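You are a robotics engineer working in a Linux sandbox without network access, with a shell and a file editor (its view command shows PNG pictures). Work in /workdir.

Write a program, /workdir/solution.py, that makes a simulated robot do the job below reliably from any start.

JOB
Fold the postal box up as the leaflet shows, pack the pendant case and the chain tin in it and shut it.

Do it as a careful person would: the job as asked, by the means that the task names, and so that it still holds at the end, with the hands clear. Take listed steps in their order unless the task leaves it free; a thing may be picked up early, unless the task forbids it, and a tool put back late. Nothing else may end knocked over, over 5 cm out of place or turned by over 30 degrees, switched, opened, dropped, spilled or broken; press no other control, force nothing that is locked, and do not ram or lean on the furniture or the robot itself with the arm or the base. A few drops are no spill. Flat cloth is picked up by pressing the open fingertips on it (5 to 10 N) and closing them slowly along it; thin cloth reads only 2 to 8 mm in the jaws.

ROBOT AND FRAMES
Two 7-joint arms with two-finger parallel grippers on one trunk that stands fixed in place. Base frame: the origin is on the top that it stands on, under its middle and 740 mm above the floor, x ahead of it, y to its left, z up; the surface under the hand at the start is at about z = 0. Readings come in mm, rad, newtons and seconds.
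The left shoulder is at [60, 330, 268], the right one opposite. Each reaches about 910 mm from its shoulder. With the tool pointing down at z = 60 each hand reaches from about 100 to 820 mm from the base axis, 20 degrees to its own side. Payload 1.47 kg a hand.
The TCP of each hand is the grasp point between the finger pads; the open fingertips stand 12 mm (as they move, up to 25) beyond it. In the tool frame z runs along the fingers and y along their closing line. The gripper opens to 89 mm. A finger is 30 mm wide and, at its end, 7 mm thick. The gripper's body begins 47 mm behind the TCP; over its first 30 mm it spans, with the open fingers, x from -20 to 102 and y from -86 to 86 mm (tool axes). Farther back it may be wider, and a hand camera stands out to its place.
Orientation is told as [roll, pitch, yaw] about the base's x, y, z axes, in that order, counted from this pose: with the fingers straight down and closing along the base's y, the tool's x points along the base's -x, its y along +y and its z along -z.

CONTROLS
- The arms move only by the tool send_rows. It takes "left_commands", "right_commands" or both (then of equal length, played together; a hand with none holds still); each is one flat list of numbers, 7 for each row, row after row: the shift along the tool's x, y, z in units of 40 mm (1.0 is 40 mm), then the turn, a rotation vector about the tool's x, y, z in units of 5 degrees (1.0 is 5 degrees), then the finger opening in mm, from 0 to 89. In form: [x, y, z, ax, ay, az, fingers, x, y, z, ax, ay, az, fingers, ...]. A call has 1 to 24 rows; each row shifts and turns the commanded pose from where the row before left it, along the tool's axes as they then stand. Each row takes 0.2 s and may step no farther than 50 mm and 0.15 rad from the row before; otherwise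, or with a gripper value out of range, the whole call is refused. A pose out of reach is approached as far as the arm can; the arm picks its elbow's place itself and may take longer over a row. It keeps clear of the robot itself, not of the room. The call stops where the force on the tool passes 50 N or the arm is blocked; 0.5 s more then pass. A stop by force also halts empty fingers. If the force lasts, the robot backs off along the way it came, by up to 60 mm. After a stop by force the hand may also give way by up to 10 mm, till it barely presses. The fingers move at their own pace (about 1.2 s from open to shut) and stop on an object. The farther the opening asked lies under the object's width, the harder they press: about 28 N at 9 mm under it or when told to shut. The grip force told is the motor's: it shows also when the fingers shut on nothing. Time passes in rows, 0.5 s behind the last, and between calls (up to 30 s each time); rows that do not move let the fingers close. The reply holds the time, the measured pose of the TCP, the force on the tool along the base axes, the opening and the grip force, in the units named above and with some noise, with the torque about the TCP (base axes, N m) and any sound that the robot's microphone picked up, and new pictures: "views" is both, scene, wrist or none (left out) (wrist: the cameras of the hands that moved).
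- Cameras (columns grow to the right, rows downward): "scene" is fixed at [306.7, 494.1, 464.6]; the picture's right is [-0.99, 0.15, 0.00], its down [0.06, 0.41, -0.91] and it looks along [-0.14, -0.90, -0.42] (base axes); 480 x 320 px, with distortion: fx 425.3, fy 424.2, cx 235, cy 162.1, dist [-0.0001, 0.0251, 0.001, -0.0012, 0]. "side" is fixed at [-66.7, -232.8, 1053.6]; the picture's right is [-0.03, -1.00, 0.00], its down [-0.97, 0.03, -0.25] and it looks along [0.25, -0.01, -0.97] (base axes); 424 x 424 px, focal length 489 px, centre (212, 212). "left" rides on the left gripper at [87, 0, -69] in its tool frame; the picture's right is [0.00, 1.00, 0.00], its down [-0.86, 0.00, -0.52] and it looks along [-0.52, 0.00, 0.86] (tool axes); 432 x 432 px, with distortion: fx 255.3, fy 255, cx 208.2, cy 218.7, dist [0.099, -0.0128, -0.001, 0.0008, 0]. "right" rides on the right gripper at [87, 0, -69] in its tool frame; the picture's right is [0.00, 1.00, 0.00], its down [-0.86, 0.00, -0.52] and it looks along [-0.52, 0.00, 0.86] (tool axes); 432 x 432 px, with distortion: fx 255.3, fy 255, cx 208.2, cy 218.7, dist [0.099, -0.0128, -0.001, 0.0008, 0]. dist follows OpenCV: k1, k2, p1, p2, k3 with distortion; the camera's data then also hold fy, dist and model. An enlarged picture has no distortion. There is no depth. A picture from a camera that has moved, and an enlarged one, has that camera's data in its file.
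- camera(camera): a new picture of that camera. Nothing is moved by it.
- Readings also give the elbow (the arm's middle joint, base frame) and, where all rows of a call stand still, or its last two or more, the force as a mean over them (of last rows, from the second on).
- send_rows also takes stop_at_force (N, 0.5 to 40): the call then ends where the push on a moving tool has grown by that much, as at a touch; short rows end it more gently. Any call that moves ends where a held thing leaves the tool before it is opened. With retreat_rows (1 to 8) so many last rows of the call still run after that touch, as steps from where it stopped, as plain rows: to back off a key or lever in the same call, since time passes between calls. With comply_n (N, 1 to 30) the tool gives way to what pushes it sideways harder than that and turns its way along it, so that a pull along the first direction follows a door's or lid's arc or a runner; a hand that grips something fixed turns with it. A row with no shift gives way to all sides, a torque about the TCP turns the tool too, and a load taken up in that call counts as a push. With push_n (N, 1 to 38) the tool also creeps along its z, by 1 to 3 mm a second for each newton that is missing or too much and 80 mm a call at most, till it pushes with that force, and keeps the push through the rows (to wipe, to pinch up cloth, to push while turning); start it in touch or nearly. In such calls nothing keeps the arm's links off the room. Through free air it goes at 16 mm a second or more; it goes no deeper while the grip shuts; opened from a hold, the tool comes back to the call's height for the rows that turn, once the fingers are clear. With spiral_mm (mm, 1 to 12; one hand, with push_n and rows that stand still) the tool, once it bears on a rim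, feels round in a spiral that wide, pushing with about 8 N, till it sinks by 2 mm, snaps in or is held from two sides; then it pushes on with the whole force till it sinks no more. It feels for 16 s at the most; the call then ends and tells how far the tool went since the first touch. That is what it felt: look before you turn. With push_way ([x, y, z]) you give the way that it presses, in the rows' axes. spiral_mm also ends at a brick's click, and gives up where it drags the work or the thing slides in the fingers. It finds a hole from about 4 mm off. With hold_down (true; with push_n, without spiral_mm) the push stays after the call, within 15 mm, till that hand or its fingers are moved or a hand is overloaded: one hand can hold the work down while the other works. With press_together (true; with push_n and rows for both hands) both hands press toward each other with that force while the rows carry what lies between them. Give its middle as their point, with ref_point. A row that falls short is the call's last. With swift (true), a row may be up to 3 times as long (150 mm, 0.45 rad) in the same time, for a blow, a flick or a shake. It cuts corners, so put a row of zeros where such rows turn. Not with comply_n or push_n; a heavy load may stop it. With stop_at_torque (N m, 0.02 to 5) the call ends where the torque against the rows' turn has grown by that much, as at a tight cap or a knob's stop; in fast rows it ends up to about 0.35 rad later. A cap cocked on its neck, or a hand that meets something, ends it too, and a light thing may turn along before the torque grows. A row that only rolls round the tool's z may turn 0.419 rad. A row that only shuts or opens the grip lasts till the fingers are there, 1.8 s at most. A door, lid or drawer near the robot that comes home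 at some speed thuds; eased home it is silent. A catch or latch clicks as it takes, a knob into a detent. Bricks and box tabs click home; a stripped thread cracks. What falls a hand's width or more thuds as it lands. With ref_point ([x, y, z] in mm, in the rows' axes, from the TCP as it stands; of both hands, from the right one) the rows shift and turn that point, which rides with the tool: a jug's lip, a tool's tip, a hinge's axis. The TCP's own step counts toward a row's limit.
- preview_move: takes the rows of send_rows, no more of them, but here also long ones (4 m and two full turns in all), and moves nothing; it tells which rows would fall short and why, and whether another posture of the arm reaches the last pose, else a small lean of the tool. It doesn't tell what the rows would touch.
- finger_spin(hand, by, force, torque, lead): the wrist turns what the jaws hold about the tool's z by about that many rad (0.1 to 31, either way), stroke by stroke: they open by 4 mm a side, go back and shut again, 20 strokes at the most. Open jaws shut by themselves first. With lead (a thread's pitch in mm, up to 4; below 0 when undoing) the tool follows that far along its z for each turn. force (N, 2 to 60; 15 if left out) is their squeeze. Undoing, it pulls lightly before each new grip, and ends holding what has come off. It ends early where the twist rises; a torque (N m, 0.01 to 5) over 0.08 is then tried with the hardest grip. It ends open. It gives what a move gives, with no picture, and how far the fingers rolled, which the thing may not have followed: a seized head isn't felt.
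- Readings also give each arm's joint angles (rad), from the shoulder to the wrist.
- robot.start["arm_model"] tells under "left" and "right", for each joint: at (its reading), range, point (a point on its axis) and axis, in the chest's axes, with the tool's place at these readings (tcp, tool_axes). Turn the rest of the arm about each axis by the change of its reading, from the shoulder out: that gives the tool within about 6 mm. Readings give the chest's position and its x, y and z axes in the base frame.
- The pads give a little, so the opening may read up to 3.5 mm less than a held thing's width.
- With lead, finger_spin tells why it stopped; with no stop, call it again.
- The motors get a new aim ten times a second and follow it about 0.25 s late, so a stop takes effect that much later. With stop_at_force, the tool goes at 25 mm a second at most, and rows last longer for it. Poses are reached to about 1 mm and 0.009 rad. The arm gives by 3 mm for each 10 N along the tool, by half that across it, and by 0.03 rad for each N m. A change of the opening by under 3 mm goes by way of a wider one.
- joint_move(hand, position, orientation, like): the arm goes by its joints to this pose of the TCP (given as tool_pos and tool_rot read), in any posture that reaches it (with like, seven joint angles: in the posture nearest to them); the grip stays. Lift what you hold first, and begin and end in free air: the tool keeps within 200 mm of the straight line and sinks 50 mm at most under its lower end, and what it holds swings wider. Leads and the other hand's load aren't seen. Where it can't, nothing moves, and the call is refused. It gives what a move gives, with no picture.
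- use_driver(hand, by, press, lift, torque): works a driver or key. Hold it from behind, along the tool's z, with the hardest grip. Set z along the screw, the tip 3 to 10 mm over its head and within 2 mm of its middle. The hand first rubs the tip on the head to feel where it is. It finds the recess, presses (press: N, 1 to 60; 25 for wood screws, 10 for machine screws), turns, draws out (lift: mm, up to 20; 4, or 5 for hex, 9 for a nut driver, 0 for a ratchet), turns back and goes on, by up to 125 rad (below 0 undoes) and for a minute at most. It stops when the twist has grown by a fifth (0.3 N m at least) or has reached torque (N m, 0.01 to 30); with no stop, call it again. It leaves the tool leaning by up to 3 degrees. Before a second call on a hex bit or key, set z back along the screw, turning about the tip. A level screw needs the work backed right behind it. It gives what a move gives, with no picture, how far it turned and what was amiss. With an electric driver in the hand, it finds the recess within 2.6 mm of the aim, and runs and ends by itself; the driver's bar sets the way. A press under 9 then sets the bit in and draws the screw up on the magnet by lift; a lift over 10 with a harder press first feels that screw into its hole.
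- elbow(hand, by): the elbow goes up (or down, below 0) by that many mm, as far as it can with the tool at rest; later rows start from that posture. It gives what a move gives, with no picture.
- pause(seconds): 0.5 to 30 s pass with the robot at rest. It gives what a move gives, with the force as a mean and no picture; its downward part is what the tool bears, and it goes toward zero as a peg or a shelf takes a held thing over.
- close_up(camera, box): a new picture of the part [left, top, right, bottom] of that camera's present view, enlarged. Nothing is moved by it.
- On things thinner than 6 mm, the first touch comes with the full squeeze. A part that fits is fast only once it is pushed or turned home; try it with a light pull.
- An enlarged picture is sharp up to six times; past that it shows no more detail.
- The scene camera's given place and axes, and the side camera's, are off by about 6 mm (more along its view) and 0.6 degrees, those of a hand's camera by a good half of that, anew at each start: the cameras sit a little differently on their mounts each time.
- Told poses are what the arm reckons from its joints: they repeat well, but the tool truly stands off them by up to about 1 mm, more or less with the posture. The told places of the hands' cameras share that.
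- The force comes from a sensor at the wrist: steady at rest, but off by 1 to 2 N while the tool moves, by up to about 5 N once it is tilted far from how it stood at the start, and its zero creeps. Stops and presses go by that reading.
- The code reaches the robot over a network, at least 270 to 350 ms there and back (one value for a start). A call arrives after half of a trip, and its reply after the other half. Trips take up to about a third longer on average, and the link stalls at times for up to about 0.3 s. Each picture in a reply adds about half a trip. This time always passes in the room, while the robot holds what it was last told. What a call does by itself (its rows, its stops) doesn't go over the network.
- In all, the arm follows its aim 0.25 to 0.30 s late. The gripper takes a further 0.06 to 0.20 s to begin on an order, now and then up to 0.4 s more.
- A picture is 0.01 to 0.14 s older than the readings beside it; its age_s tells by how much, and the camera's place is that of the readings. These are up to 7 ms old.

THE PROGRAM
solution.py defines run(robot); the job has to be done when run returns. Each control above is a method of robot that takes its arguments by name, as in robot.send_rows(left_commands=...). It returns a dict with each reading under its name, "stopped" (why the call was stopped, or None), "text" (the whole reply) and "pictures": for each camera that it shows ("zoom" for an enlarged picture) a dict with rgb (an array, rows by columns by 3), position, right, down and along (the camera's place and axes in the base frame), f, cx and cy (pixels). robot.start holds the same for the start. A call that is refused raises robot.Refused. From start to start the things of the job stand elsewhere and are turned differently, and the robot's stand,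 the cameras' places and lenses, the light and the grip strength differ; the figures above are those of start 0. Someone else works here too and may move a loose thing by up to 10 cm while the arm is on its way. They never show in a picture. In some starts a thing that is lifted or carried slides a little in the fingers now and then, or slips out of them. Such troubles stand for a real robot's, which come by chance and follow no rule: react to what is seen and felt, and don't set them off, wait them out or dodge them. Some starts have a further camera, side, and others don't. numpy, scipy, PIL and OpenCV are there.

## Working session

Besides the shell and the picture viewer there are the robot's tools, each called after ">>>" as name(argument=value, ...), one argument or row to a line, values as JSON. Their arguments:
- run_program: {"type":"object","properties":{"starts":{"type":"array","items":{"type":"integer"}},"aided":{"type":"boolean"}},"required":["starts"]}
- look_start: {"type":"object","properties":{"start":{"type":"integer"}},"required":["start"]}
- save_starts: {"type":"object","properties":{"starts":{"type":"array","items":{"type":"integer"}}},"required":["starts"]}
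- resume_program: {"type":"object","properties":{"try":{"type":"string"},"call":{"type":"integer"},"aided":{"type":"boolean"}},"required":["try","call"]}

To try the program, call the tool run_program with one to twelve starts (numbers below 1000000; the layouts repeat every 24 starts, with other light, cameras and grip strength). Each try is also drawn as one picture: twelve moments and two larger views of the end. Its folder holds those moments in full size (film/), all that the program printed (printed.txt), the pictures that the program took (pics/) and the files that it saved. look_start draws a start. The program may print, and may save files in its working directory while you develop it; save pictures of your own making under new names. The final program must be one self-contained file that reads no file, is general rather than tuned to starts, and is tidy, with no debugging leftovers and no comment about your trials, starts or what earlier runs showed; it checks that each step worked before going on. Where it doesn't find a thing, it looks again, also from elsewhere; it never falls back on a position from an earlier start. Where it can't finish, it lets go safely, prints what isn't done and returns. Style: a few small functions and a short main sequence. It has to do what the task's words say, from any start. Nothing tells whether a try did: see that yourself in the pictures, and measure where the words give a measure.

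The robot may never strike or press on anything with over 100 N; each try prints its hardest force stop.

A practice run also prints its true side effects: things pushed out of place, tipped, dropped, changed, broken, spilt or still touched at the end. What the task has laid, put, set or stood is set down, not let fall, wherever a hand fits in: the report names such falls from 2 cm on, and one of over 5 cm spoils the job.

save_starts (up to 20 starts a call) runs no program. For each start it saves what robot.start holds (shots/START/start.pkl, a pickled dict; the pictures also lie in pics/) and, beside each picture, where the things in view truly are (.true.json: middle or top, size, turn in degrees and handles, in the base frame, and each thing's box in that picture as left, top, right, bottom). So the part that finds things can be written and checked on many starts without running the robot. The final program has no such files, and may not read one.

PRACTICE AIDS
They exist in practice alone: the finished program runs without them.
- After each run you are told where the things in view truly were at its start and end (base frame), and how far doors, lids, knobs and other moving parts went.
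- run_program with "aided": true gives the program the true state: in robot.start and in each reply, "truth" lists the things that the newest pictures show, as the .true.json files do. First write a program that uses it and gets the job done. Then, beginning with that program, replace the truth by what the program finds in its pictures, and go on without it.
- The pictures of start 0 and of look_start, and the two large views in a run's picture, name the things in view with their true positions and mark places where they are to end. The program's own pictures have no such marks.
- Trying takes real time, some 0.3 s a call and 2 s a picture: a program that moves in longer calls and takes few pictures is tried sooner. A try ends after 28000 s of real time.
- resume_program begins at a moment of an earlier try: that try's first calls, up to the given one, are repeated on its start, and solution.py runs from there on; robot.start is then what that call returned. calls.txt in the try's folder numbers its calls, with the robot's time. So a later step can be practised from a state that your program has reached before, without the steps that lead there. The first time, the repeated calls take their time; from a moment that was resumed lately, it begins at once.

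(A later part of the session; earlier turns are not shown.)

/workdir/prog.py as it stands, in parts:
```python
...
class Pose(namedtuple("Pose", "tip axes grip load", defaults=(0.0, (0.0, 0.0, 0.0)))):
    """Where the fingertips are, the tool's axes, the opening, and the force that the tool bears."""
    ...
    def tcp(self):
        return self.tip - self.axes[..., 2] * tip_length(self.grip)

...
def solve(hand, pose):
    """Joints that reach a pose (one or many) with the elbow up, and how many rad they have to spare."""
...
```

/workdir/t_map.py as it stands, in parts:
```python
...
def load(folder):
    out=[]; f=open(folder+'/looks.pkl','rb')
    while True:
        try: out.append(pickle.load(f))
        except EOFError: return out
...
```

```bash
cd /workdir && cat > t_blk2.py <<'E'
import glob,re,collections
ok=collections.Counter(); bl=[]
for f in glob.glob('runs/0[3-5]*/log.txt'):
    for l in open(f):
        if ' se ' not in l: continue
        for m in re.finditer(r'F\[([^\]]*)\] g[\d.]+ e(\d+)',l):
            F=[float(x) for x in m.group(1).split()]; e=int(m.group(2))
            if 'STOP' not in l and F[2]>15: ok[e]+=1
        if 'blocked' in l: bl.append(f[5:18]+' '+l[:130].strip())
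print(sorted(ok.items())); print('\n'.join(bl))
E
python3 t_blk2.py | cut -c1-200 | head -40; echo; grep -h -B1 "passed its limit" runs/0[3-5]*/log.txt | grep -v '!!' | grep -v "^--" | cut -c1-170 | head -40; sed -n '/^#66 t117 ACT/,/^#90 /p' runs/057_start221/log.txt | cut -c1-150
```

```text
[(5, 1), (6, 6), (7, 91), (8, 139), (9, 257), (10, 448), (11, 702), (12, 671), (13, 891), (14, 751), (15, 610), (16, 514), (17, 490), (18, 481), (19, 252), (20, 313), (21, 254), (22, 257), (23, 276), 
052_start175/ #1 t2    se l [361.7 264.1 260.6] F[-0.1 -0.3  0.1] g88.8 e12 q3=-0.7 r [ 398.8 -169.2  225.6] F[-0.2  0.2  0. ] g88.8 e54 q3=-0.7
052_start175/ #2 t5    se l [353.2 265.6 247.7] F[0.2 0.  0.1] g88.8 e3 q3=-0.7 r [ 386.3 -174.5  224.9] F[0.  0.1 0.3] g88.8 e40 q3=-0.6 STOP s
052_start175/ #3 t7    se l [350.4 266.2 247.7] F[-0.1  0.1  0.1] g88.8 e0 q3=-0.7 r [ 373.2 -179.9  224.2] F[0.  0.1 0.1] g88.8 e26 q3=-0.5 STO
052_start175/ #4 t9    se l [350.3 266.2 247.7] F[-0.1  0.   0.2] g88.8 e0 q3=-0.7 r [ 359.3 -186.5  223.7] F[0.  0.  0.2] g88.8 e10 q3=-0.4 STO
057_start219/ #65 t138    se r [43.3 34.6  3.8] F[ 0.7 -2.8  5. ] g0.0 e40 STOP stopped in row 4 (right hand): the arm was blocked (hand on some
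057_start219/ #76 t156    se r [21.7 -1.   6.5] F[-0.5 -0.5  1.8] g0.0 e37 STOP stopped in row 4 (right hand): the arm was blocked; the commande
057_start219/ #87 t174    se r [43.4 -0.4  7. ] F[ 0.2 -2.1  3.7] g0.0 e39 STOP stopped in row 4 (right hand): the arm was blocked; the commande
057_start219/ #98 t192    se r [43.2 -0.8  3.4] F[-0.1 -2.   3.5] g0.0 e37 STOP stopped in row 4 (right hand): the arm was blocked (hand on some
057_start219/ #123 t250    se r [21.5 -0.8  6.6] F[ 0.2 -0.8  1.8] g0.0 e37 STOP stopped in row 4 (right hand): the arm was blocked; the command
054_start175/ #4 t7    se l [350.3 267.6 259.3] F[0.2 0.  0. ] g88.8 e1 r [ 376.3 -179.4  225.7] F[-0.2  0.1  0.2] g88.8 e29 q3=-0.5 STOP stoppe
052_start191/ #433 t925    se l [  0.5 175.6   7.7] F[2.6 0.1 2.2] g0.0 e37 STOP stopped in row 3 (left hand): the arm was blocked; the commande

#304 t594    se l [  0.1 175.1  16.5] F[-0.3 -0.5  0. ] g0.0 e1  
#305 t596    se l [  0.1 175.4   7. ] F[ 0.9 -0.4  2.5] g0.0 e14 STOP stopped in row 6 (left hand): the force on the tool passed its limit at 59 N (the readings are from 
#490 t932    se l [  0.6  67.9 127. ] F[0.6 1.9 2. ] g82.4 e1 q3=0.5 r [ -2.7 -57.2  55.1] F[ 1.3 -3.2 19.8] g0.0 e11  
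#491 t934    se l [  4.   58.  124.6] F[-1.7  1.3  4.6] g82.4 e40 q3=0.5 STOP stopped in row 6 (left hand): the force on the tool passed its limit at 55 N (the readings a
#299 t575    se l [ -1.6 -58.6  40.3] F[ 2.5  3.3 15.8] g47.1 e5 r [-0.6  7.1 10.6] F[-0.8  1.  25.6] g0.0 e16  
#300 t577    se l [ -2.1 -55.8  41.4] F[ 1.2  7.3 13. ] g35.6 e27 STOP stopped in row 7 (left hand): the force on the tool passed its limit at 58 N (the readings are from
#305 t639    se l [ -2.3 -58.1  42.1] F[ 2.   5.8 20.5] g50.0 e7 r [-0.3  6.7  9.3] F[-0.1  2.2 25.8] g0.0 e29  
#306 t641    se l [ -2.8 -56.4  44. ] F[ 2.3  5.4 12.7] g41.6 e29 q3=0.3 STOP stopped in row 6 (left hand): the force on the tool passed its limit at 56 N (the readings a
#75 t124    se l [  0.2 190.5   2.8] F[1.3 0.  9.2] g0.0 e5  
#76 t127    se l [-45.  222.8   2.8] F[ 0.2 -0.3  1.5] g0.0 e26 STOP stopped in row 8 (left hand): the force on the tool passed its limit at 50 N (the readings are from a
#321 t608    se l [-143.1  -87.7   37.7] F[-2.1 -2.8 40.3] g0.0 e26  
#322 t613    se l [ -68.1 -114.7   34.3] F[-0.2 -0.7  3.7] g0.0 e61 STOP stopped in row 19 (left hand): the force on the tool passed its limit at 50 N (the readings are f
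#253 t506    se l [ -2.8 -58.4  42.6] F[-0.7  6.  20.6] g47.1 e8 r [-0.2  6.8 10.8] F[ 0.9 -0.5 27.7] g0.0 e29  
#254 t508    se l [ -3.  -53.9  43.4] F[ 2.9  5.2 13.3] g35.3 e29 q3=0.3 STOP stopped in row 5 (left hand): the force on the tool passed its limit at 57 N (the readings a
#346 t689    se l [ -0.1 -10.7   3. ] F[ 2.5 -3.5 32.1] g0.0 e11 r [  0.3 295.   13.1] F[0.  0.  0.3] g29.6 e1 q3=-0.5  
#347 t690    se r [ -1.4 281.6  16. ] F[ 0.2 -0.1 -0.1] g29.6 e147 q3=-0.5 STOP stopped in row 4 (left hand): the force on the tool passed its limit at 50 N (the readings
#34 t71    se r [65.2  0.5  3.2] F[-0.7 -0.  10.1] g0.0 e4  
#35 t73    se r [ 74.8 -15.7   3.3] F[0.3 0.2 1.5] g0.0 e17 STOP stopped in row 5 (right hand): the force on the tool passed its limit at 50 N (the readings are from afte
#107 t267    se l [ 43.2 -34.9 115.2] F[-0.   0.2  0.3] g0.0 e0  
#108 t269    se l [ 42.6 -35.9  23.8] F[0.3 1.9 5.8] g0.0 e11 STOP stopped in row 5 (left hand): the force on the tool passed its limit at 50 N (the readings are from aft
#117 t283    se l [ 42.9 -35.1 115. ] F[0.1 0.1 0.5] g0.0 e1  
#118 t285    se l [ 41.7 -35.7  24.1] F[0.1 2.5 6.3] g0.0 e11 STOP stopped in row 5 (left hand): the force on the tool passed its limit at 50 N (the readings are from aft
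#660 t1300    se l [ 2.4 49.  93.6] F[-2.1 14.3 15.3] g84.3 e8 q3=0.6 r [ -0.2 -56.8  62.1] F[ 0.3 -0.8 21.4] g0.0 e13  
#661 t1302    se r [ -0.5 -57.3  62.1] F[-0.4  0.2 -1. ] g0.0 e93 STOP stopped in row 2 (right hand): the force on the tool passed its limit at 50 N (the readings are fro
#94 t188    se l [ 21.  -35.    7.7] F[ 4.   0.1 32.6] g0.0 e17 r [-161.3  -35.2   10.5] F[ 0.5 -0.3  0.7] g0.0 e1  
#95 t190    se r [-161.8  -34.3   -0.6] F[ 0.2 -0.4  0.1] g0.0 e2 STOP stopped in row 4 (right hand): the force on the tool passed its limit at 50 N (the readings are fro
#429 t887    se r [ 45.7 201.8  17.5] F[ 0.4 -1.4  1.1] g0.0 e0 q3=-0.9  
#430 t890    se r [ 45.3 203.    8.4] F[ 2.1 -1.1  6.4] g0.0 e9 q3=-1.0 STOP stopped in row 5 (right hand): the force on the tool passed its limit at 56 N (the readings a
#446 t919    se r [ 45.8 201.9  17.5] F[ 0.1 -1.2  1.1] g0.0 e0 q3=-0.9  
#447 t921    se r [ 46.2 202.1   8.2] F[ 2.  -0.1  6.8] g0.0 e8 q3=-1.0 STOP stopped in row 5 (right hand): the force on the tool passed its limit at 56 N (the readings a
#464 t953    se r [ 45.7 202.   16.2] F[ 0.3 -1.3  1.1] g0.0 e1 q3=-0.8  
#465 t955    se r [ 46.1 201.9   7.2] F[ 1.7 -0.8  5.1] g0.0 e8 q3=-1.0 STOP stopped in row 5 (right hand): the force on the tool passed its limit at 55 N (the readings a
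#70 t124    se l [64.5 -0.   2.7] F[-0.8 -0.8  9.6] g0.0 e5  
#71 t125    se l [63.2  7.3  2.8] F[-0.2  0.1  0.3] g0.0 e52 STOP stopped in row 4 (left hand): the force on the tool passed its limit at 50 N (the readings are from afte
#71 t125       AT l tcp[344.6, 299.4, 27.4] rot[-0.002, -0.002, 0.656] q[0.157, -0.133, -0.056, 2.902, -0.023, 0.368, -2.363] r tcp[310.0, -230.0, 330.1] rot[0.0, 0.0, 1.
#66 t117 ACT drag {} left {'pose': array([65.,  0.,  3.]), 'places': array([-21.1,  55.2,  -0. ])}
#67 t119    se l [ 65.2  -0.3 115. ] F[ 0.3  0.1 -0.1] g0.0 e0  
#68 t121    se l [64.4 -0.2 10.1] F[ 0.3 -0.2  0.1] g0.0 e1  
#69 t123    se l [64.5 -0.   2.9] F[-0.1 -0.2  4.3] g0.0 e3  
#70 t124    se l [64.5 -0.   2.7] F[-0.8 -0.8  9.6] g0.0 e5  
#71 t125    se l [63.2  7.3  2.8] F[-0.2  0.1  0.3] g0.0 e52 STOP stopped in row 4 (left hand): the force on the tool passed its limit at 50 N (the re
#71 t125       AT l tcp[344.6, 299.4, 27.4] rot[-0.002, -0.002, 0.656] q[0.157, -0.133, -0.056, 2.902, -0.023, 0.368, -2.363] r tcp[310.0, -230.0, 330
#71 t125 !! Upset stopped in row 4 (left hand): the force on the tool passed its limit at 50 N (the readings are from after the stop); the commanded p
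#72 t128    se l [ 62.4   6.9 115. ] F[-0.1  0.1 -0.3] g0.0 e1  
#74 t128 LOOK 2 ok [303.4 348.2 -52.4] err  agree 237 2 
#74 t128 SNAP ['right side', 'left side']
#75 t133    se r [ 462.2 -347.4  305.5] F[ 0.1 -0.1  0.3] g0.0 e0  
#76 t138    jo l [-21.6 -35.  115.4] F[ 0.4  0.2 -0.1] g0.0 e97  
#77 t140    jo r [ 288.5 -361.7  249.7] F[-0.3  0.2  0.2] g0.0 e183  
#78 t142    jo r [161.7 -34.5 114.7] F[-0.2  0.1  0.1] g0.0 e376  
#80 t142 LOOK 2 ok [302.4 347.2 -52.6] err  agree 172 10 
#80 t142 ACT fold_side {'side': 1} right {'lean': 22, 'toward': -45, 'distance': 108, 'camera': 0, 'along': -35}
#81 t145    se l [-21.7 -35.3 115.2] F[0.2 0.1 0.1] g0.0 e0  
#82 t146    se l [-21.  -34.8  15.9] F[ 0.4 -0.1  0. ] g0.0 e1  
#83 t148    se l [-21.2 -35.2   6.5] F[ 0.5 -0.1 20.7] g0.0 e8  
#84 t150    se l [-21.2 -35.2   6.2] F[-2.2 -1.6 35.3] g0.0 e13  
#85 t151    se l [-21.2 -35.2   6.2] F[-2.1 -1.4 35.5] g0.0 e13 r [161.9 -34.7 115.5] F[ 0.  -0.1  0.2] g0.0 e1  
#86 t153    se l [-21.1 -35.1   6.2] F[-2.  -1.6 35.2] g0.0 e13 r [161.2 -34.8  10. ] F[ 0.  -0.1  0.1] g0.0 e0  
#87 t154    se l [-21.1 -35.1   6.2] F[-2.3 -1.7 35.1] g0.0 e13 r [161.9 -35.7  -0.4] F[ 1.2 -3.1  6.6] g0.0 e4  
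#88 t156    se l [-21.1 -35.1   6.2] F[-1.9 -1.6 35.2] g0.0 e13 r [153.  -35.5  -0.1] F[10.4 -1.7  5.4] g0.0 e9  
#89 t158    se l [-21.1 -35.1   6.2] F[-2.2 -1.4 35.3] g0.0 e13 r [153.  -35.5   0. ] F[11.4  0.9  2.1] g0.0 e11  
#90 t160    se l [-21.3 -35.1   6.2] F[-2.6 -1.6 35.4] g0.0 e13 r [141.4 -35.4  32.5] F[11.3 -0.5  4.7] g0.0 e9  
```

View /workdir/runs/056_start220/film.png

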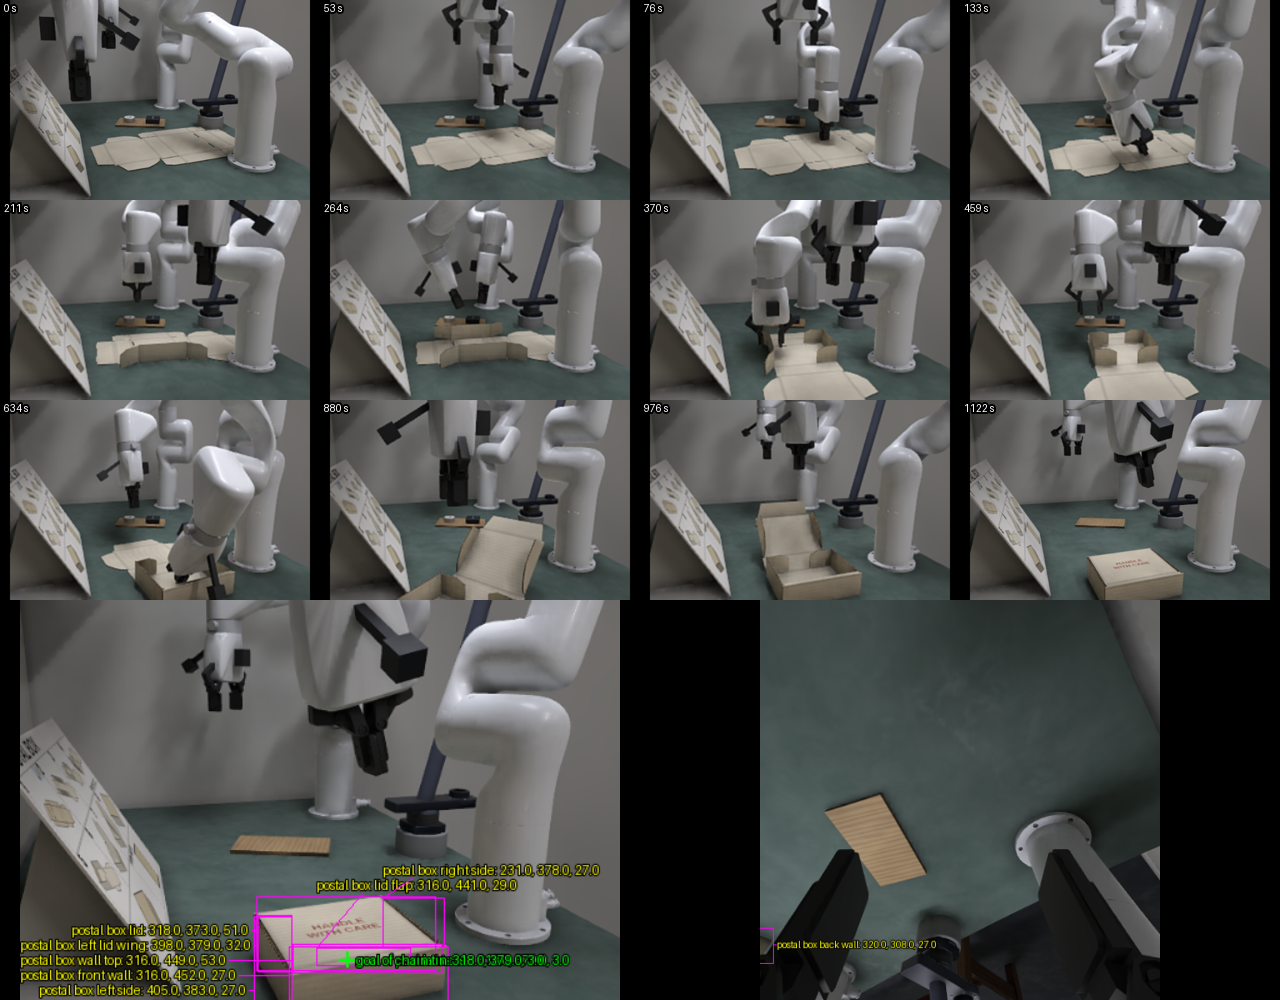

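```bash
cd /workdir && python3 t_blk2.py | head -1 | sed 's/.*(23, /(23, /'; python3 - <<'E'
import glob,json,numpy as np
d='runs/056_start220'
calls=[l.split() for l in open(d+'/calls.txt')]
print(' '.join(f"{c[0]}:{c[3][0]}" if i%20==0 else c[3][0] for i,c in enumerate(calls)))
last=None
for f in sorted(glob.glob(d+'/pics/*right.json')):
    j=json.load(open(f)); p=np.array(j['position']); 
    if p[1]<-250 and (last is None or np.linalg.norm(p-last)>3): print(f[-14:-11],p.round(),np.round(j['right'],1),end=' | ')
    last=p
E
```

```text
(23, 276), (24, 163), (25, 136), (26, 93), (27, 120), (28, 120), (29, 117), (30, 96), (31, 137), (32, 113), (33, 85), (34, 64), (35, 12), (36, 22)]
1:s s j j j c c j j c c j j c c s j c c s 21:s s s s s c c j c c s s s s s s c c j c 41:c s s s s s s c c s j j c c s s s s s s 61:s s s s s s s p s s s c c j j c c s s s 81:s s s s s c c s j j c c s s s s s s s s 101:s s s s p s s s c c j j c c s s s s s s 121:s s s s s s s c c j j j j c c s s s s s 141:s s s s s s s s c c j j j c c s s s s s 161:s s s c c s j j c c s s s s s s s s s s 181:s s s c c s j j c c s s s s s s s s s s 201:s s s c c s j j c c s s s s s s s c c j 221:j c c s s s s s s s s c c s s j j c c s 241:s s s s s s s s s s s s s s s s c c s j 261:j c c s s s s s s s s s s s s s s s s s 281:s s s s s s s s c c j j c c s s s s s s 301:s s s s s s s s s s s s p s s s s s c c 321:s j j j c c s s s s s s s s s s s s p s 341:s s j j j s s s s c c j s c c s j c c s 361:s s s s s s c c s j j j j c c s s s s s 381:s s s s s s s s p s s s j j s s s s c c 401:j s c c s j c c s s s s s s s c c s j j 421:c c j j s c c s j j s s s s s s s s s s 441:s s s s j j j s s s s c c j j j j s c c 461:s s s s s s j j c c s s s s s c c j j s 481:c c s s s s s s j j c c s s s s s c c s 501:j j c c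 s s s s s s s s s s s s s s s s 521:s s s s s c c j c c j j c c j j c c s s 541:s s c c j
019 [ 310. -317.  399.] [-1. -0. -0.] | 260 [ 324. -278.  342.] [-0.9 -0.4  0. ] | 447 [ 296. -284.  342.] [-1.  -0.1 -0. ] | 510 [ 362. -409.  342.] [-0.9 -0.4  0. ] | 590 [ 390. -388.  343.] [-0.7 -0.7 -0. ] | 
```

```bash
cd /workdir && sed -n '341,360p;395,408p' runs/056_start220/calls.txt | tr '\n' ';'; python3 - <<'E'
import glob,json,numpy as np
from prog import *
np.set_printoptions(precision=2,suppress=True)
d='runs/056_start220'
calls=[l.split() for l in open(d+'/calls.txt')]
cams=[int(c[0]) for c in calls if c[3]=='camera']
fs=[f for f in sorted(glob.glob(d+'/pics/*.json')) if not f.split('/')[-1].startswith('000')]
print(len(cams),len(fs))
M=np.array([[0,1,0],[-.86,0,-.52],[-.52,0,.86]]).T
for n,f in zip(cams,fs):
    if 345<n<362 or 396<n<410:
        j=json.load(open(f)); A=np.stack([j[k] for k in('right','down','along')],1); R=A@np.linalg.inv(M); tcp=np.array(j['position'])-R@[87,0,-69]
        h='left' if 'left' in f else 'right'; q,sp=solve(h,Pose(tcp+R[:,2]*24,R,0))
        print(n,f[-14:-5],tcp.round(),R[:,2],R[:,0],q,sp.round(2))
E
```

```text
341 728.7 s send_rows;342 730.0 s send_rows;343 731.3 s joint_move;344 733.6 s joint_move;345 735.6 s joint_move;346 736.7 s send_rows;347 738.8 s send_rows;348 742.0 s send_rows;349 744.1 s send_rows;350 744.5 s camera;351 745.0 s camera;352 747.5 s joint_move;353 749.6 s send_rows;354 750.0 s camera;355 750.5 s camera;356 765.1 s send_rows;357 766.7 s joint_move;358 767.1 s camera;359 767.6 s camera;360 769.1 s send_rows;395 848.8 s send_rows;396 850.9 s send_rows;397 854.1 s send_rows;398 856.2 s send_rows;399 856.6 s camera;400 857.1 s camera;401 859.4 s joint_move;402 861.8 s send_rows;403 862.1 s camera;404 862.6 s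 camera;405 879.7 s send_rows;406 881.9 s joint_move;407 882.2 s camera;408 882.7 s camera;120 120
350 /395_left [304. 346. 173.] [-0.06  0.43 -0.89] [0.99 0.13 0.  ] [ 0.3  -0.62  0.    2.77 -0.44  1.23  0.63] -1.0
351 396_right [ 289. -198.  274.] [-0. -0. -1.] [-0.8  0.6  0. ] [ 0.52 -0.75  0.    2.54  0.    1.36 -1.98] -1.0
354 /399_left [298. 392. 256.] [-0. -0. -1.] [ 1.  0. -0.] [-0.26 -0.83 -0.    2.63  0.    1.35 -0.26] -1.0
355 400_right [ 289. -198.  274.] [-0. -0. -1.] [-0.8  0.6  0. ] [ 0.52 -0.75  0.    2.54  0.    1.36 -1.98] -1.0
358 /403_left [287. 463. 139.] [ 0. -0. -1.] [0.99 0.14 0.  ] [-0.53 -0.64 -0.    2.87  0.    0.91 -0.39] -1.0
359 404_right [ 289. -198.  274.] [-0. -0. -1.] [-0.8  0.6  0. ] [ 0.52 -0.75  0.    2.54  0.    1.36 -1.98] -1.0
399 /446_left [408. 475. 176.] [ 0. -0. -1.] [0.78 0.62 0.  ] [-0.39 -0.25 -0.    2.46  0.    0.93  0.27] -1.0
400 447_right [ 290. -198.  274.] [ 0.  0. -1.] [ 0.08 -0.99 -0.  ] [ 0.52 -0.76  0.    2.54  0.    1.35  2.02] -1.0
403 /450_left [436. 497. 256.] [ 0.    0.   -0.99] [0.99 0.   0.  ] [-0.42 -0.21 -0.    2.18 -0.    1.17 -0.41] -1.0
404 451_right [ 290. -198.  274.] [ 0.  0. -1.] [ 0.08 -0.99 -0.  ] [ 0.52 -0.76  0.    2.54  0.    1.35  2.02] -1.0
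407 /455_left [489. 540. 139.] [ 0. -0. -1.] [ 0.62 -0.78  0.  ] [-0.46  0.13 -0.    2.15  0.01  0.86 -1.36] -1.0
408 456_right [ 290. -198.  274.] [ 0.  0. -1.] [ 0.08 -0.99 -0.  ] [ 0.52 -0.75  0.    2.54  0.    1.35  2.02] -1.0
```

```bash
cd /workdir; wc -l src/*.py; cat src/7_drive.py
```

```text
   195 src/1_arm.py
    83 src/2_box.py
   169 src/3_see.py
   167 src/4_room.py
   490 src/5_steps.py
   300 src/6_plan.py
   200 src/7_drive.py
   101 src/8_route.py
   400 src/9_job.py
  2105 total
# ---------------------------------------------------------------- driving the arms

Aim = namedtuple("Aim", "tcp axes grip")
MOST_ROWS = 24


def spin_between(start, goal):
    return Rotation.from_matrix(start.axes.T @ goal.axes).as_rotvec(degrees=True)


def spread_out(start, goals, step, swing):
    """One aim for each row, leading through the goals by at most `step` mm and `swing` degrees a row."""
    aims = []
    for goal in goals:
        shift, spin = goal.tcp - start.tcp, spin_between(start, goal)
        count = int(np.ceil(max(np.linalg.norm(shift) / step, np.linalg.norm(spin) / swing, 1) - 1e-6))
        for part in np.arange(1, count + 1) / count:
            axes = start.axes @ Rotation.from_rotvec(spin * part, degrees=True).as_matrix()
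            aims.append(Aim(start.tcp + shift * part, axes, goal.grip))
        start = goal
    return aims


class Arms:
    """Moves the arms in the base frame, and keeps what they were last told and what they last read."""

    def __init__(self, robot):
        self.robot, self.reading = robot, robot.start
        self.aims = {hand: self.measured(hand) for hand in HANDS}
        self.carrier = None

    def read(self, hand, what):
        return np.array(self.reading[f"{hand}_{what}"], float)

    def measured(self, hand):
        axes = Rotation.from_euler("xyz", self.read(hand, "tool_rot")).as_matrix() @ TOOL_DOWN
        return Aim(self.read(hand, "tool_pos"), axes, float(np.clip(self.read(hand, "opening"), 0, 89)))

    def pose(self, hand):
        tcp, axes, grip = self.measured(hand)
        return Pose(tcp + axes[:, 2] * tip_length(grip), axes, grip)

    def call(self, control, **arguments):
        """Runs one control and tells why it stopped; after a stop the arms aim at where they are."""
        try:
            self.reading = getattr(self.robot, control)(**arguments)
        except self.robot.Refused as refusal:
            raise Upset(f"a move was refused: {refusal}") from None
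        stopped = self.reading["stopped"]
        if stopped:
            self.aim_at_rest(*HANDS)
        return stopped

    def aim_at_rest(self, *hands):
        self.aims.update({hand: self.measured(hand)._replace(grip=self.aims[hand].grip) for hand in hands})

    def shortfall(self, hand):
        """By how much the robot has kept a hand farther from its aim than its load explains."""
        missing = np.linalg.norm(self.measured(hand).tcp - self.aims[hand].tcp) - np.linalg.norm(self.read(hand, "force"))
        return missing if f"{hand} hand out of reach" in self.reading["text"] else 0

    def send(self, rows, **options):
        """Sends one call of aims, equally many for each hand."""
        for hand, aims in rows.items():
            starts, self.aims[hand] = [self.aims[hand]] + aims, aims[-1]
            numbers = [[*start.axes.T @ (aim.tcp - start.tcp) / 40, *spin_between(start, aim) / 5,
                        0 if hand == self.carrier else aim.grip] for start, aim in zip(starts, aims)]
            options[f"{hand}_commands"] = np.ravel(numbers).tolist()
        stopped = self.call("send_rows", views="none", **options)
        short = {hand: self.shortfall(hand) for hand in rows}
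        self.aim_at_rest(*(hand for hand in rows if short[hand] > 2))
        if max(short.values()) > 8:
            raise Upset("the arm falls short")
        return stopped

    def follow(self, ways, step=40, swing=7.5):
        """Leads the hands through their aims. Card that slips out of a loose pinch is no reason to give up."""
        slips = 0
        while ways:
            rows = {hand: spread_out(self.aims[hand], way, step, swing) for hand, way in ways.items()}
            done = min(max(map(len, rows.values())), MOST_ROWS)
            ends = {hand: rows[hand][-1] if hand in rows else self.aims[hand] for hand in HANDS}
            stopped = self.send({hand: (aims + aims[-1:] * done)[:done] for hand, aims in rows.items()})
            ways = {hand: aims[done:] for hand, aims in rows.items() if aims[done:]}
            if stopped:
                slips += 1
                if "held thing" not in stopped or self.carrier or slips > 3:
                    raise Upset(stopped)
                lead = max(rows, key=lambda hand: len(rows[hand]))
                done = 1 + np.argmin([np.linalg.norm(aim.tcp - self.aims[lead].tcp) for aim in rows[lead][:done]])
                ways = {hand: rows.get(hand, [])[done:] or [ends[hand]] for hand in HANDS}

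    def grip(self, hand, opening):
        self.follow({hand: [self.aims[hand]._replace(grip=opening)]})

    def swing(self, hand, tcp, axes, joints):
        """Takes an arm by its joints to a pose in free air; if the robot will not, by rows along the same way."""
        goal = Aim(tcp, axes, self.aims[hand].grip)
        orientation = Rotation.from_matrix(axes @ TOOL_DOWN).as_euler("xyz").tolist()
        try:
            stopped = self.call("joint_move", hand=hand, position=tcp.tolist(), orientation=orientation, like=joints.tolist())
        except Upset:
            way = zip(*link_frames(hand, np.linspace(self.read(hand, "joint angles"), joints, 10)[1:-1])[-1])
            return self.follow({hand: [Aim(*frame, goal.grip) for frame in way] + [goal]}, step=25)
        if stopped:
            raise Upset(stopped)
        self.aims[hand] = goal

    def draw_in(self):
        """Brings the hands down and in, away from any shelf ahead; by the joints if they can, lest an elbow swing out."""
        self.follow({hand: [aim._replace(tcp=aim.tcp - UP * np.clip(aim.tcp[2] - 260, 0, 40))]
                     for hand, aim in self.aims.items()}, step=20)
        for hand in HANDS:
            reach = (self.aims[hand].tcp - SHOULDER[hand]) * [1, 1, 0]
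            goal = self.pose(hand).moved(reach * (290 / max(reach[0], 290) - 1))
            joints = solve(hand, goal)[0]
            if abs(joints - self.read(hand, "joint angles")).max() < 1.3:
                self.swing(hand, goal.tcp, goal.axes, joints)
            else:
                self.follow({hand: [Aim(goal.tcp, goal.axes, goal.grip)]}, step=20)

    def stand_clear(self):
        """Loosens any pinch and lifts both hands off the work."""
        for hand in sorted(HANDS, key=lambda hand: -self.pose(hand).tip[2]):
            pose = self.pose(hand)
            if pose.tip[2] < HOVER - 25:
                if pose.grip > self.aims[hand].grip + 1.5 and hand != self.carrier:
                    self.grip(hand, min(pose.grip + 25, 89))
                    pose = pose._replace(grip=self.aims[hand].grip)
                self.follow({hand: [Aim(above(pose).tcp, pose.axes, self.aims[hand].grip)]}, step=12)


class Hand:
    """One hand as the steps use it: in the frame of the box or of a thing."""

    def __init__(self, arms, name, place):
        self.arms, self.name, self.place = arms, name, np.array(place, float)
        self.spin, self.zero = turn(UP, place[2]), np.zeros(3)

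    def aim(self, pose, hand):
        pose = pose.seen_from(self.place)
        return Aim(pose.tcp - compliance(hand, self.arms.read(hand, "joint angles")) @ pose.load, pose.axes, pose.grip)

    def move(self, poses, partner=(), **pace):
        """Goes through poses, pressing on as far as their loads bend the arm; the other hand may go along."""
        ways = {self.name: poses, OTHER[self.name]: partner}
        self.arms.follow({hand: [self.aim(pose, hand) for pose in way] for hand, way in ways.items() if way}, **pace)

    def lower(self, pose):
        """Goes to a pose, or till it touches something."""
        aims = spread_out(self.arms.aims[self.name], [self.aim(pose, self.name)], 4, 2)
        self.arms.send({self.name: aims[:MOST_ROWS]}, stop_at_force=4)

    def grip(self, opening):
        if self.arms.carrier == self.name:
            self.arms.carrier = None
        self.arms.grip(self.name, opening)

    def clasp(self, width):
        """Shuts on a thing of this width, and keeps shut till the next grip."""
        self.grip(0)
        self.check_width(width, 6)
        self.arms.carrier = self.name

    def width(self):
        return self.arms.pose(self.name).grip

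    def check_width(self, width, tolerance):
        if abs(self.width() - width) > tolerance:
            raise Upset("the fingers do not hold what they should")

    def check_resistance(self, direction, least):
        if self.feel()[1] @ direction < least:
            raise Upset("the fingertip found nothing to press on")

    def check_free(self):
        if np.linalg.norm(self.arms.read(self.name, "force")) > 12:
            raise Upset("a finger came down on something")

    def tare(self):
        self.zero = self.arms.read(self.name, "force")

    def feel(self):
        """Where the fingertips are, and the force that they bear."""
        tip = self.arms.pose(self.name).tip - self.place * [1, 1, 0]
        return tip @ self.spin, (self.arms.read(self.name, "force") - self.zero) @ self.spin

    def press(self, load, tries=3):
        """Corrects the aim till the tool bears this load, and tells by how much."""
        start = self.arms.aims[self.name].tcp
        for _ in range(tries):
            missing = self.spin @ (load - self.feel()[1])
            if np.linalg.norm(missing) < 1.6 + np.linalg.norm(load) / 14:
                break
            aim, give = self.arms.aims[self.name], compliance(self.name, self.arms.read(self.name, "joint angles"))
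            self.arms.follow({self.name: [aim._replace(tcp=aim.tcp - give @ missing)]}, step=4)
        return (self.arms.aims[self.name].tcp - start) @ self.spin

    def wait(self, seconds):
        self.arms.call("pause", seconds=seconds)
```

```bash
cd /workdir; cat src/6_plan.py
```

```text
# ---------------------------------------------------------------- planning

FLOOR_SPOTS = [(50, -40, 0), (-50, -40, 0), (50, 95, 0), (-50, 95, 0)]


class Sketch:
    """Stands in for a hand and notes the poses that a step would take it through."""

    def __init__(self):
        self.poses, self.company, self.partner = [], [], None

    def move(self, poses, partner=(), **_):
        for hand, way in ((self, poses), (self.partner, partner)):
            for pose in way:
                hand.poses.append(pose)
                hand.company.append(max(len(hand.partner.poses) - 1, 0))

    def lower(self, pose):
        self.move([pose])

    def grip(self, opening):
        self.move([self.poses[-1].opened(opening)])

    def width(self):
        return self.poses[-1].grip

    def feel(self):
        return self.poses[-1].tip, np.asarray(self.poses[-1].load)

    def press(self, load, **_):
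        return np.zeros(3)

    def ignore(self, *_):
        pass

    tare = wait = clasp = check_width = check_resistance = check_free = ignore


def thin_out(poses):
    """A few poses that span them all, and for each pose the number of the nearest of those."""
    balls = np.array([hand_at(pose)[0] for pose in poses])
    apart = np.linalg.norm(balls[:, None] - balls, axis=-1).max(axis=-1)
    kept = [int(apart.max(axis=1).argmax())]
    while apart[kept].min(axis=0).max() > 22:
        kept.append(int(apart[kept].min(axis=0).argmax()))
    return [poses[k] for k in kept], apart[kept].argmin(axis=0)


Draft = namedtuple("Draft", "option firsts tracks pairs loaded entry holder hand_gap")


def draft(act, option):
    """What one way of doing a step asks of the working hand and of the aiding one."""
    work, aid = Sketch(), Sketch()
    work.partner, aid.partner = aid, work
    act(work, aid, **option)
    used = [hand for hand in (work, aid) if hand.poses]
    tracks, nearest = zip(*(thin_out(hand.poses) for hand in used))
    pairs = set()
    if aid.poses:
        pairs = set(enumerate(work.company)) | {(i, j) for j, i in enumerate(aid.company)}
    hand_gap = min((gaps_between(hand_at(work.poses[i]), hand_at(aid.poses[j])).min() for i, j in pairs), default=99)
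    loaded = [pose.tip for hand in used for pose in hand.poses if pose.load[2] > 10]
    holder = [hand_at(pose) for pose in aid.poses if pose.load[2] > 10 and pose.tip[2] < 20]
    entry = [hand_at(pose.moved(UP * height)) for pose in aid.poses[:3] for height in (0, 15, 30) if holder]
    return Draft(option, [hand.poses[0] for hand in used], tracks, {(nearest[0][i], nearest[1][j]) for i, j in pairs},
                 loaded, entry, holder, hand_gap)


DRAFTS = {}


def drafts(step):
    key = step.name, repr(step.options)
    if key not in DRAFTS:
        DRAFTS[key] = [d for d in (draft(step.act, option) for option in step.options) if d.hand_gap > 8]
    return DRAFTS[key]


def track_slack(room, hand, track, places, least):
    """For each place of the box, how many mm a hand has to spare all along a track."""
    slack = np.full(len(places), 99.0)
    for pose in track:
        live = np.flatnonzero(slack >= least)
        joints, spare = solve(hand, pose.seen_from(places[live]))
        slack[live] = np.minimum(slack[live], spare * 250)
        fits = slack[live] >= least
        gap = room.arm_gap(hand, body(hand, joints[fits], pose.grip))
        slack[live[fits]] = np.minimum(slack[live[fits]], gap)
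    return slack


def track_bodies(hand, track, places):
    return [body(hand, solve(hand, pose.seen_from(places))[0], pose.grip) for pose in track]


def arms_gap(plan, hand, places):
    """Least gap between the two arms during a step; the hands' own gap is settled in the draft."""
    work, aid = (track_bodies(h, track, places) for h, track in zip((hand, OTHER[hand]), plan.tracks))
    least = np.full(len(places), 99.0)
    for i, j in plan.pairs:
        gaps = gaps_between(work[i], aid[j])
        gaps[:, ARM_PARTS:, ARM_PARTS:] = 99
        least = np.minimum(least, gaps.min(axis=(1, 2)))
    return least


def fitting(step, angles):
    """The drafts of a step whose holding hand has room between the walls, or else the most; the walls give a little."""
    before, during = walls(angles), walls({**angles, **step.passing})

    def gap(hands, rim):
        return min((gaps_between(balls, rim).min(initial=0) for balls in hands), default=0)

    gaps = [min(gap(plan.entry, before), gap(plan.holder, during)) for plan in drafts(step)]
    return [plan for plan, own in zip(drafts(step), gaps) if own > min(-4, max(gaps) - 1.5)]


def kind(step, option, hand):
    """What ways of doing a step have in common if they differ in the camera's heading alone."""
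    return step.name, hand, repr({**option, "camera": None})


def step_slack(room, step, angles, places, least, enough, barred=()):
    """For each place of the box, the slack of the best way to do a step there, and that way."""
    best, ways, known = np.full(len(places), -99.0), [None] * len(places), {}
    room_slack = np.where(room.box_gap(places, {**angles, **step.result}) >= 2, 99.0, -99.0)
    if step.passing:
        room_slack[room.box_gap(places, {**angles, **step.passing}) < 2] = -99
    if step.sequel:
        room_slack = np.minimum(room_slack, step_slack(room, step.sequel, angles, places, least, enough)[0])
    for plan, hand in product(fitting(step, angles), HANDS):
        if kind(step, plan.option, hand) in barred:
            continue
        slack = np.minimum(room_slack, room.bearing(places, plan.loaded or [(0, 0, 0)]) - 24 * bool(plan.holder))
        for h, track in zip((hand, OTHER[hand]), plan.tracks):
            key = h, b"".join(pose.tip.tobytes() + pose.axes.tobytes() for pose in track)
            values = known.setdefault(key, np.full(len(places), np.nan))
            new = np.isnan(values) & (slack >= least) & (best < enough)
            if new.any():
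                values[new] = track_slack(room, h, track, places[new], least)
            slack = np.minimum(slack, np.nan_to_num(values, nan=-99))
        better = np.flatnonzero((slack >= least) & (slack > best + 2) & (best < enough))
        if plan.pairs and len(better):
            slack[better] = np.minimum(slack[better], arms_gap(plan, hand, places[better]))
        for k in better[slack[better] > best[better] + 2]:
            best[k], ways[k] = slack[k], (plan, hand)
    return best, ways


class Handle(namedtuple("Handle", "act hand pose")):
    """A way to take hold of the box and move it."""

    @property
    def kind(self):
        return self.hand, *self.pose.tip[:2].round(), *self.pose.axes[:, 2].round(1)


# The flat blank's middle and its radius of friction, and spots on its right edge with their outward headings.
BLANK_MIDDLE, BLANK_RADIUS = np.array([0, 48, 0]), 144
EDGE_SPOTS = (125, 202, 0), (71.5, 277, 15.7), (136, -88, 0), (83, -155, 0), (110, -127, -90)


def handles(angles):
    """The ways to move the open box: by a pinch on a wall that stands, or else by a fingertip pressed on the blank."""
    spots = [((86.5 * side, 0, 30), 90) for side, name in SIDE_NAME.items() if 70 < angles.get(f"{name} side", 0) < 110]
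    if min(angles.get("front wall", 0), angles.get("inner wall", 0)) > 80:
        spots.append(((0, -68.2, 28), 0))
    poses = [Pose(np.array(spot), tool(camera + flip, lean, camera + flip))
             for (spot, camera), flip, lean in product(spots, (0, 180), (0, 18, -18))]
    if poses:
        return [Handle(slide, hand, pose) for pose, hand in product(poses, HANDS)]
    spots = (0, 0), (0, 190), (0, 97), (0, -50), (0, -105), (65, 0), (-65, 0)
    poses = [on_card(spot, tool(camera, lean, camera)) for spot, camera, lean in product(spots, (0, 90, 180, 270), (0, 22))]
    return [Handle(drag, hand, pose) for pose, hand in product(poses, HANDS)]


def turning(room, place, angle, barred):
    """The handle with the most room that turns the flat blank by this angle, and the places on the way; or None."""
    best, most = None, 8
    for (x, y, out), side in product(EDGE_SPOTS, (1, -1)):
        spot, out = np.array([side * x, y, 0]), 90 + side * (out - 90)
        lever = (spot - BLANK_MIDDLE) @ heading(out + 90)
        pivot = BLANK_MIDDLE - heading(out + 90) * BLANK_RADIUS ** 2 / lever
        yaws = place[2] + np.linspace(0, angle, abs(angle) // 5 + 2)
        places = to_base(place, pivot[None]) - turn(UP, yaws) @ pivot + UP * yaws[:, None]
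        gap = min(room.box_gap(places, {}).min(), room.bearing(places, FLOOR_SPOTS + [spot]).min(), 25)
        for hand, flip, lean in product(HANDS, (0, 180), (0, 20, -20)) if lever * angle > 0 else ():
            pose = on_card(spot + PAD * heading(out), tool(out + flip, lean, out + 90), 0)
            slack = min(gap, track_slack(room, hand, [pose, above(pose)], places, 0).min()) - abs(lean) / 5
            if slack > most and Handle(nudge, hand, pose).kind not in barred:
                best, most = (Handle(nudge, hand, pose), places), slack
    return best


class Roads:
    """The cheapest ways to slide the box from its place to every other place on a lattice."""

    def __init__(self, room, place, angles, least, barred=()):
        self.handles = [handle for handle in handles(angles) if handle.kind not in barred] or handles(angles)
        self.turns = turns = self.handles[0].act is slide
        pitch = 20 if turns else 10
        axes = [p + pitch * np.arange(min(np.ceil((low - p) / pitch), 0) - 1, max((high - p) // pitch, 0) + 2)
                for p, low, high in ((place[0], 60, 520), (place[1], -560, 560))]
        lattice = np.stack(np.meshgrid(*axes, place[2] + 7.5 * np.arange(48 if turns else 1), indexing="ij"), -1)
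        box_gap = self.box_gaps(room, lattice, angles, place)
        number = np.where(box_gap > -99, np.cumsum(box_gap > -99).reshape(box_gap.shape) - 1, -1)
        self.places, box_gap = lattice[number >= 0], box_gap[number >= 0]
        overhang = np.clip(-room.bearing(self.places, np.vstack(shape(angles)[0])), 0, 100)
        count, links = len(self.places), list(self.neighbours(number, pitch))
        starts, ends, lengths = (np.concatenate(part) for part in zip(*links))
        rows, columns, costs = [], [], []
        for layer, handle in enumerate(self.handles, 1):
            track = [handle.pose.opened(45 * turns), above(handle.pose.opened(45 * turns))]
            slack = track_slack(room, handle.hand, track, self.places, least)
            if not turns:
                slack = np.minimum(slack, room.bearing(self.places, [handle.pose.tip]) - 20)
            toll = 1 + overhang / 100 + np.clip(35 - box_gap, 0, 35) ** 2 / 70 + np.clip(20 - slack, 0, 20) / 10
            open_, held = (slack[starts] >= least) & (slack[ends] >= least), np.flatnonzero(slack >= least)
            rows += [starts[open_] + layer * count, held]
            columns += [ends[open_] + layer * count, held + layer * count]
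            taking_hold = 120 + 100 * (handle.pose.axes[2, 2] > -0.99)
            costs += [(lengths * (toll[starts] + toll[ends]) / 2)[open_], np.full(len(held), taking_hold)]
        size = count * (len(self.handles) + 1)
        graph = sparse.csr_matrix((np.concatenate(costs), (np.concatenate(rows), np.concatenate(columns))), (size, size))
        here = np.linalg.norm(self.places - place, axis=1).argmin()
        cost, self.before = dijkstra(graph, directed=False, indices=here, return_predecessors=True)
        self.cost, self.box_gap = cost[:count], box_gap

    @staticmethod
    def box_gaps(room, lattice, angles, place):
        """The box's gap at each place of the lattice; -99 where it may not be."""
        places = lattice.reshape(-1, 3)
        gaps = np.full(len(places), -99.0)
        live = room.bearing(places, FLOOR_SPOTS) >= min(5, room.bearing(place, FLOOR_SPOTS) - 1)
        least = np.minimum(6, room.box_gap(place, angles) - 1 + np.linalg.norm(places[:, :2] - place[:2], axis=1) / 20)
        live[live] = room.things_gap(to_base(places[live], np.vstack(shape(angles)[0])[::3])).min(axis=1) >= least[live]
        for part in np.array_split(np.flatnonzero(live), 20):
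            gaps[part] = room.box_gap(places[part], angles)
        gaps = np.where(gaps >= least, gaps, -99).reshape(lattice.shape[:3])
        gaps[[0, -1]], gaps[:, [0, -1]] = -99, -99
        return gaps

    @staticmethod
    def neighbours(number, pitch):
        for move in product((-1, 0, 1), (-1, 0, 1), (-1, 0, 1) if number.shape[2] > 1 else (0,)):
            if move > (0, 0, 0):
                beside = np.roll(number, move, axis=(0, 1, 2))
                both = (number >= 0) & (beside >= 0)
                yield number[both], beside[both], np.full(both.sum(), np.linalg.norm(np.multiply(move, (pitch, pitch, 22))))

    def apart(self, places, target):
        """How far places are from a target, in what the handles can make good."""
        turned = (places[..., 2] - target[2] + 180) % 360 - 180
        return np.hypot(np.linalg.norm((places - target)[..., :2], axis=-1), 2 * turned * self.turns)

    def legs(self, goal):
        """The way to one place, as handles with the places that each takes the box through."""
        chain = [goal]
        while self.before[chain[-1]] >= 0:
            chain.append(self.before[chain[-1]])
        legs, last = [], 0
        for layer, index in (divmod(node, len(self.places)) for node in chain[::-1]):
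            if layer and not last:
                legs.append((self.handles[layer - 1], []))
            if layer:
                legs[-1][1].append(self.places[index])
            last = layer
        return legs


def dead_end(room, stage, angles, place):
    """Whether the box, folded as far as it can be at this place, is shut off from the rest of its stage."""
    rest = [step for step in stage if step_slack(room, step, angles, place[None], 3, 3)[0][0] < 3]
    for step in stage:
        angles = angles if step in rest else {**angles, **step.result}
    return bool(rest) and next(best_places(room, Roads(room, place, angles, 3), [rest], angles, 3, ()), None) is None


def best_places(room, roads, stages, angles, least, barred):
    """The numbers of reachable places, well apart, for the next step; first those that serve most of the coming steps."""
    live = np.flatnonzero(np.isfinite(roads.cost) & (roads.cost > 0) & (roads.box_gap >= min(least, 10)))
    slack, served = np.full(len(roads.places), 25.0), np.zeros(len(roads.places))
    for stage in stages:
        if len(live) > 4000:
            live = live[np.linspace(0, len(live) - 1, 4000).astype(int)]
        slacks = np.array([step_slack(room, step, angles, roads.places[live], least, 25, barred)[0] for step in stage])
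        count = (slacks >= least).sum(axis=0)
        slack[live] = np.minimum(slack[live], np.where(slacks >= least, slacks, 99).min(axis=0))
        served[live] += count
        live = live[count == len(stage)]
        if not len(live):
            break
        for step in stage:
            angles = {**angles, **step.result}
    live, price = np.flatnonzero(served), roads.cost - 30 * slack - 1e6 * served
    while len(live):
        goal = live[np.argmin(price[live])]
        yield goal
        live = live[roads.apart(roads.places[live], roads.places[goal]) > (40 if roads.turns else 100)]
```

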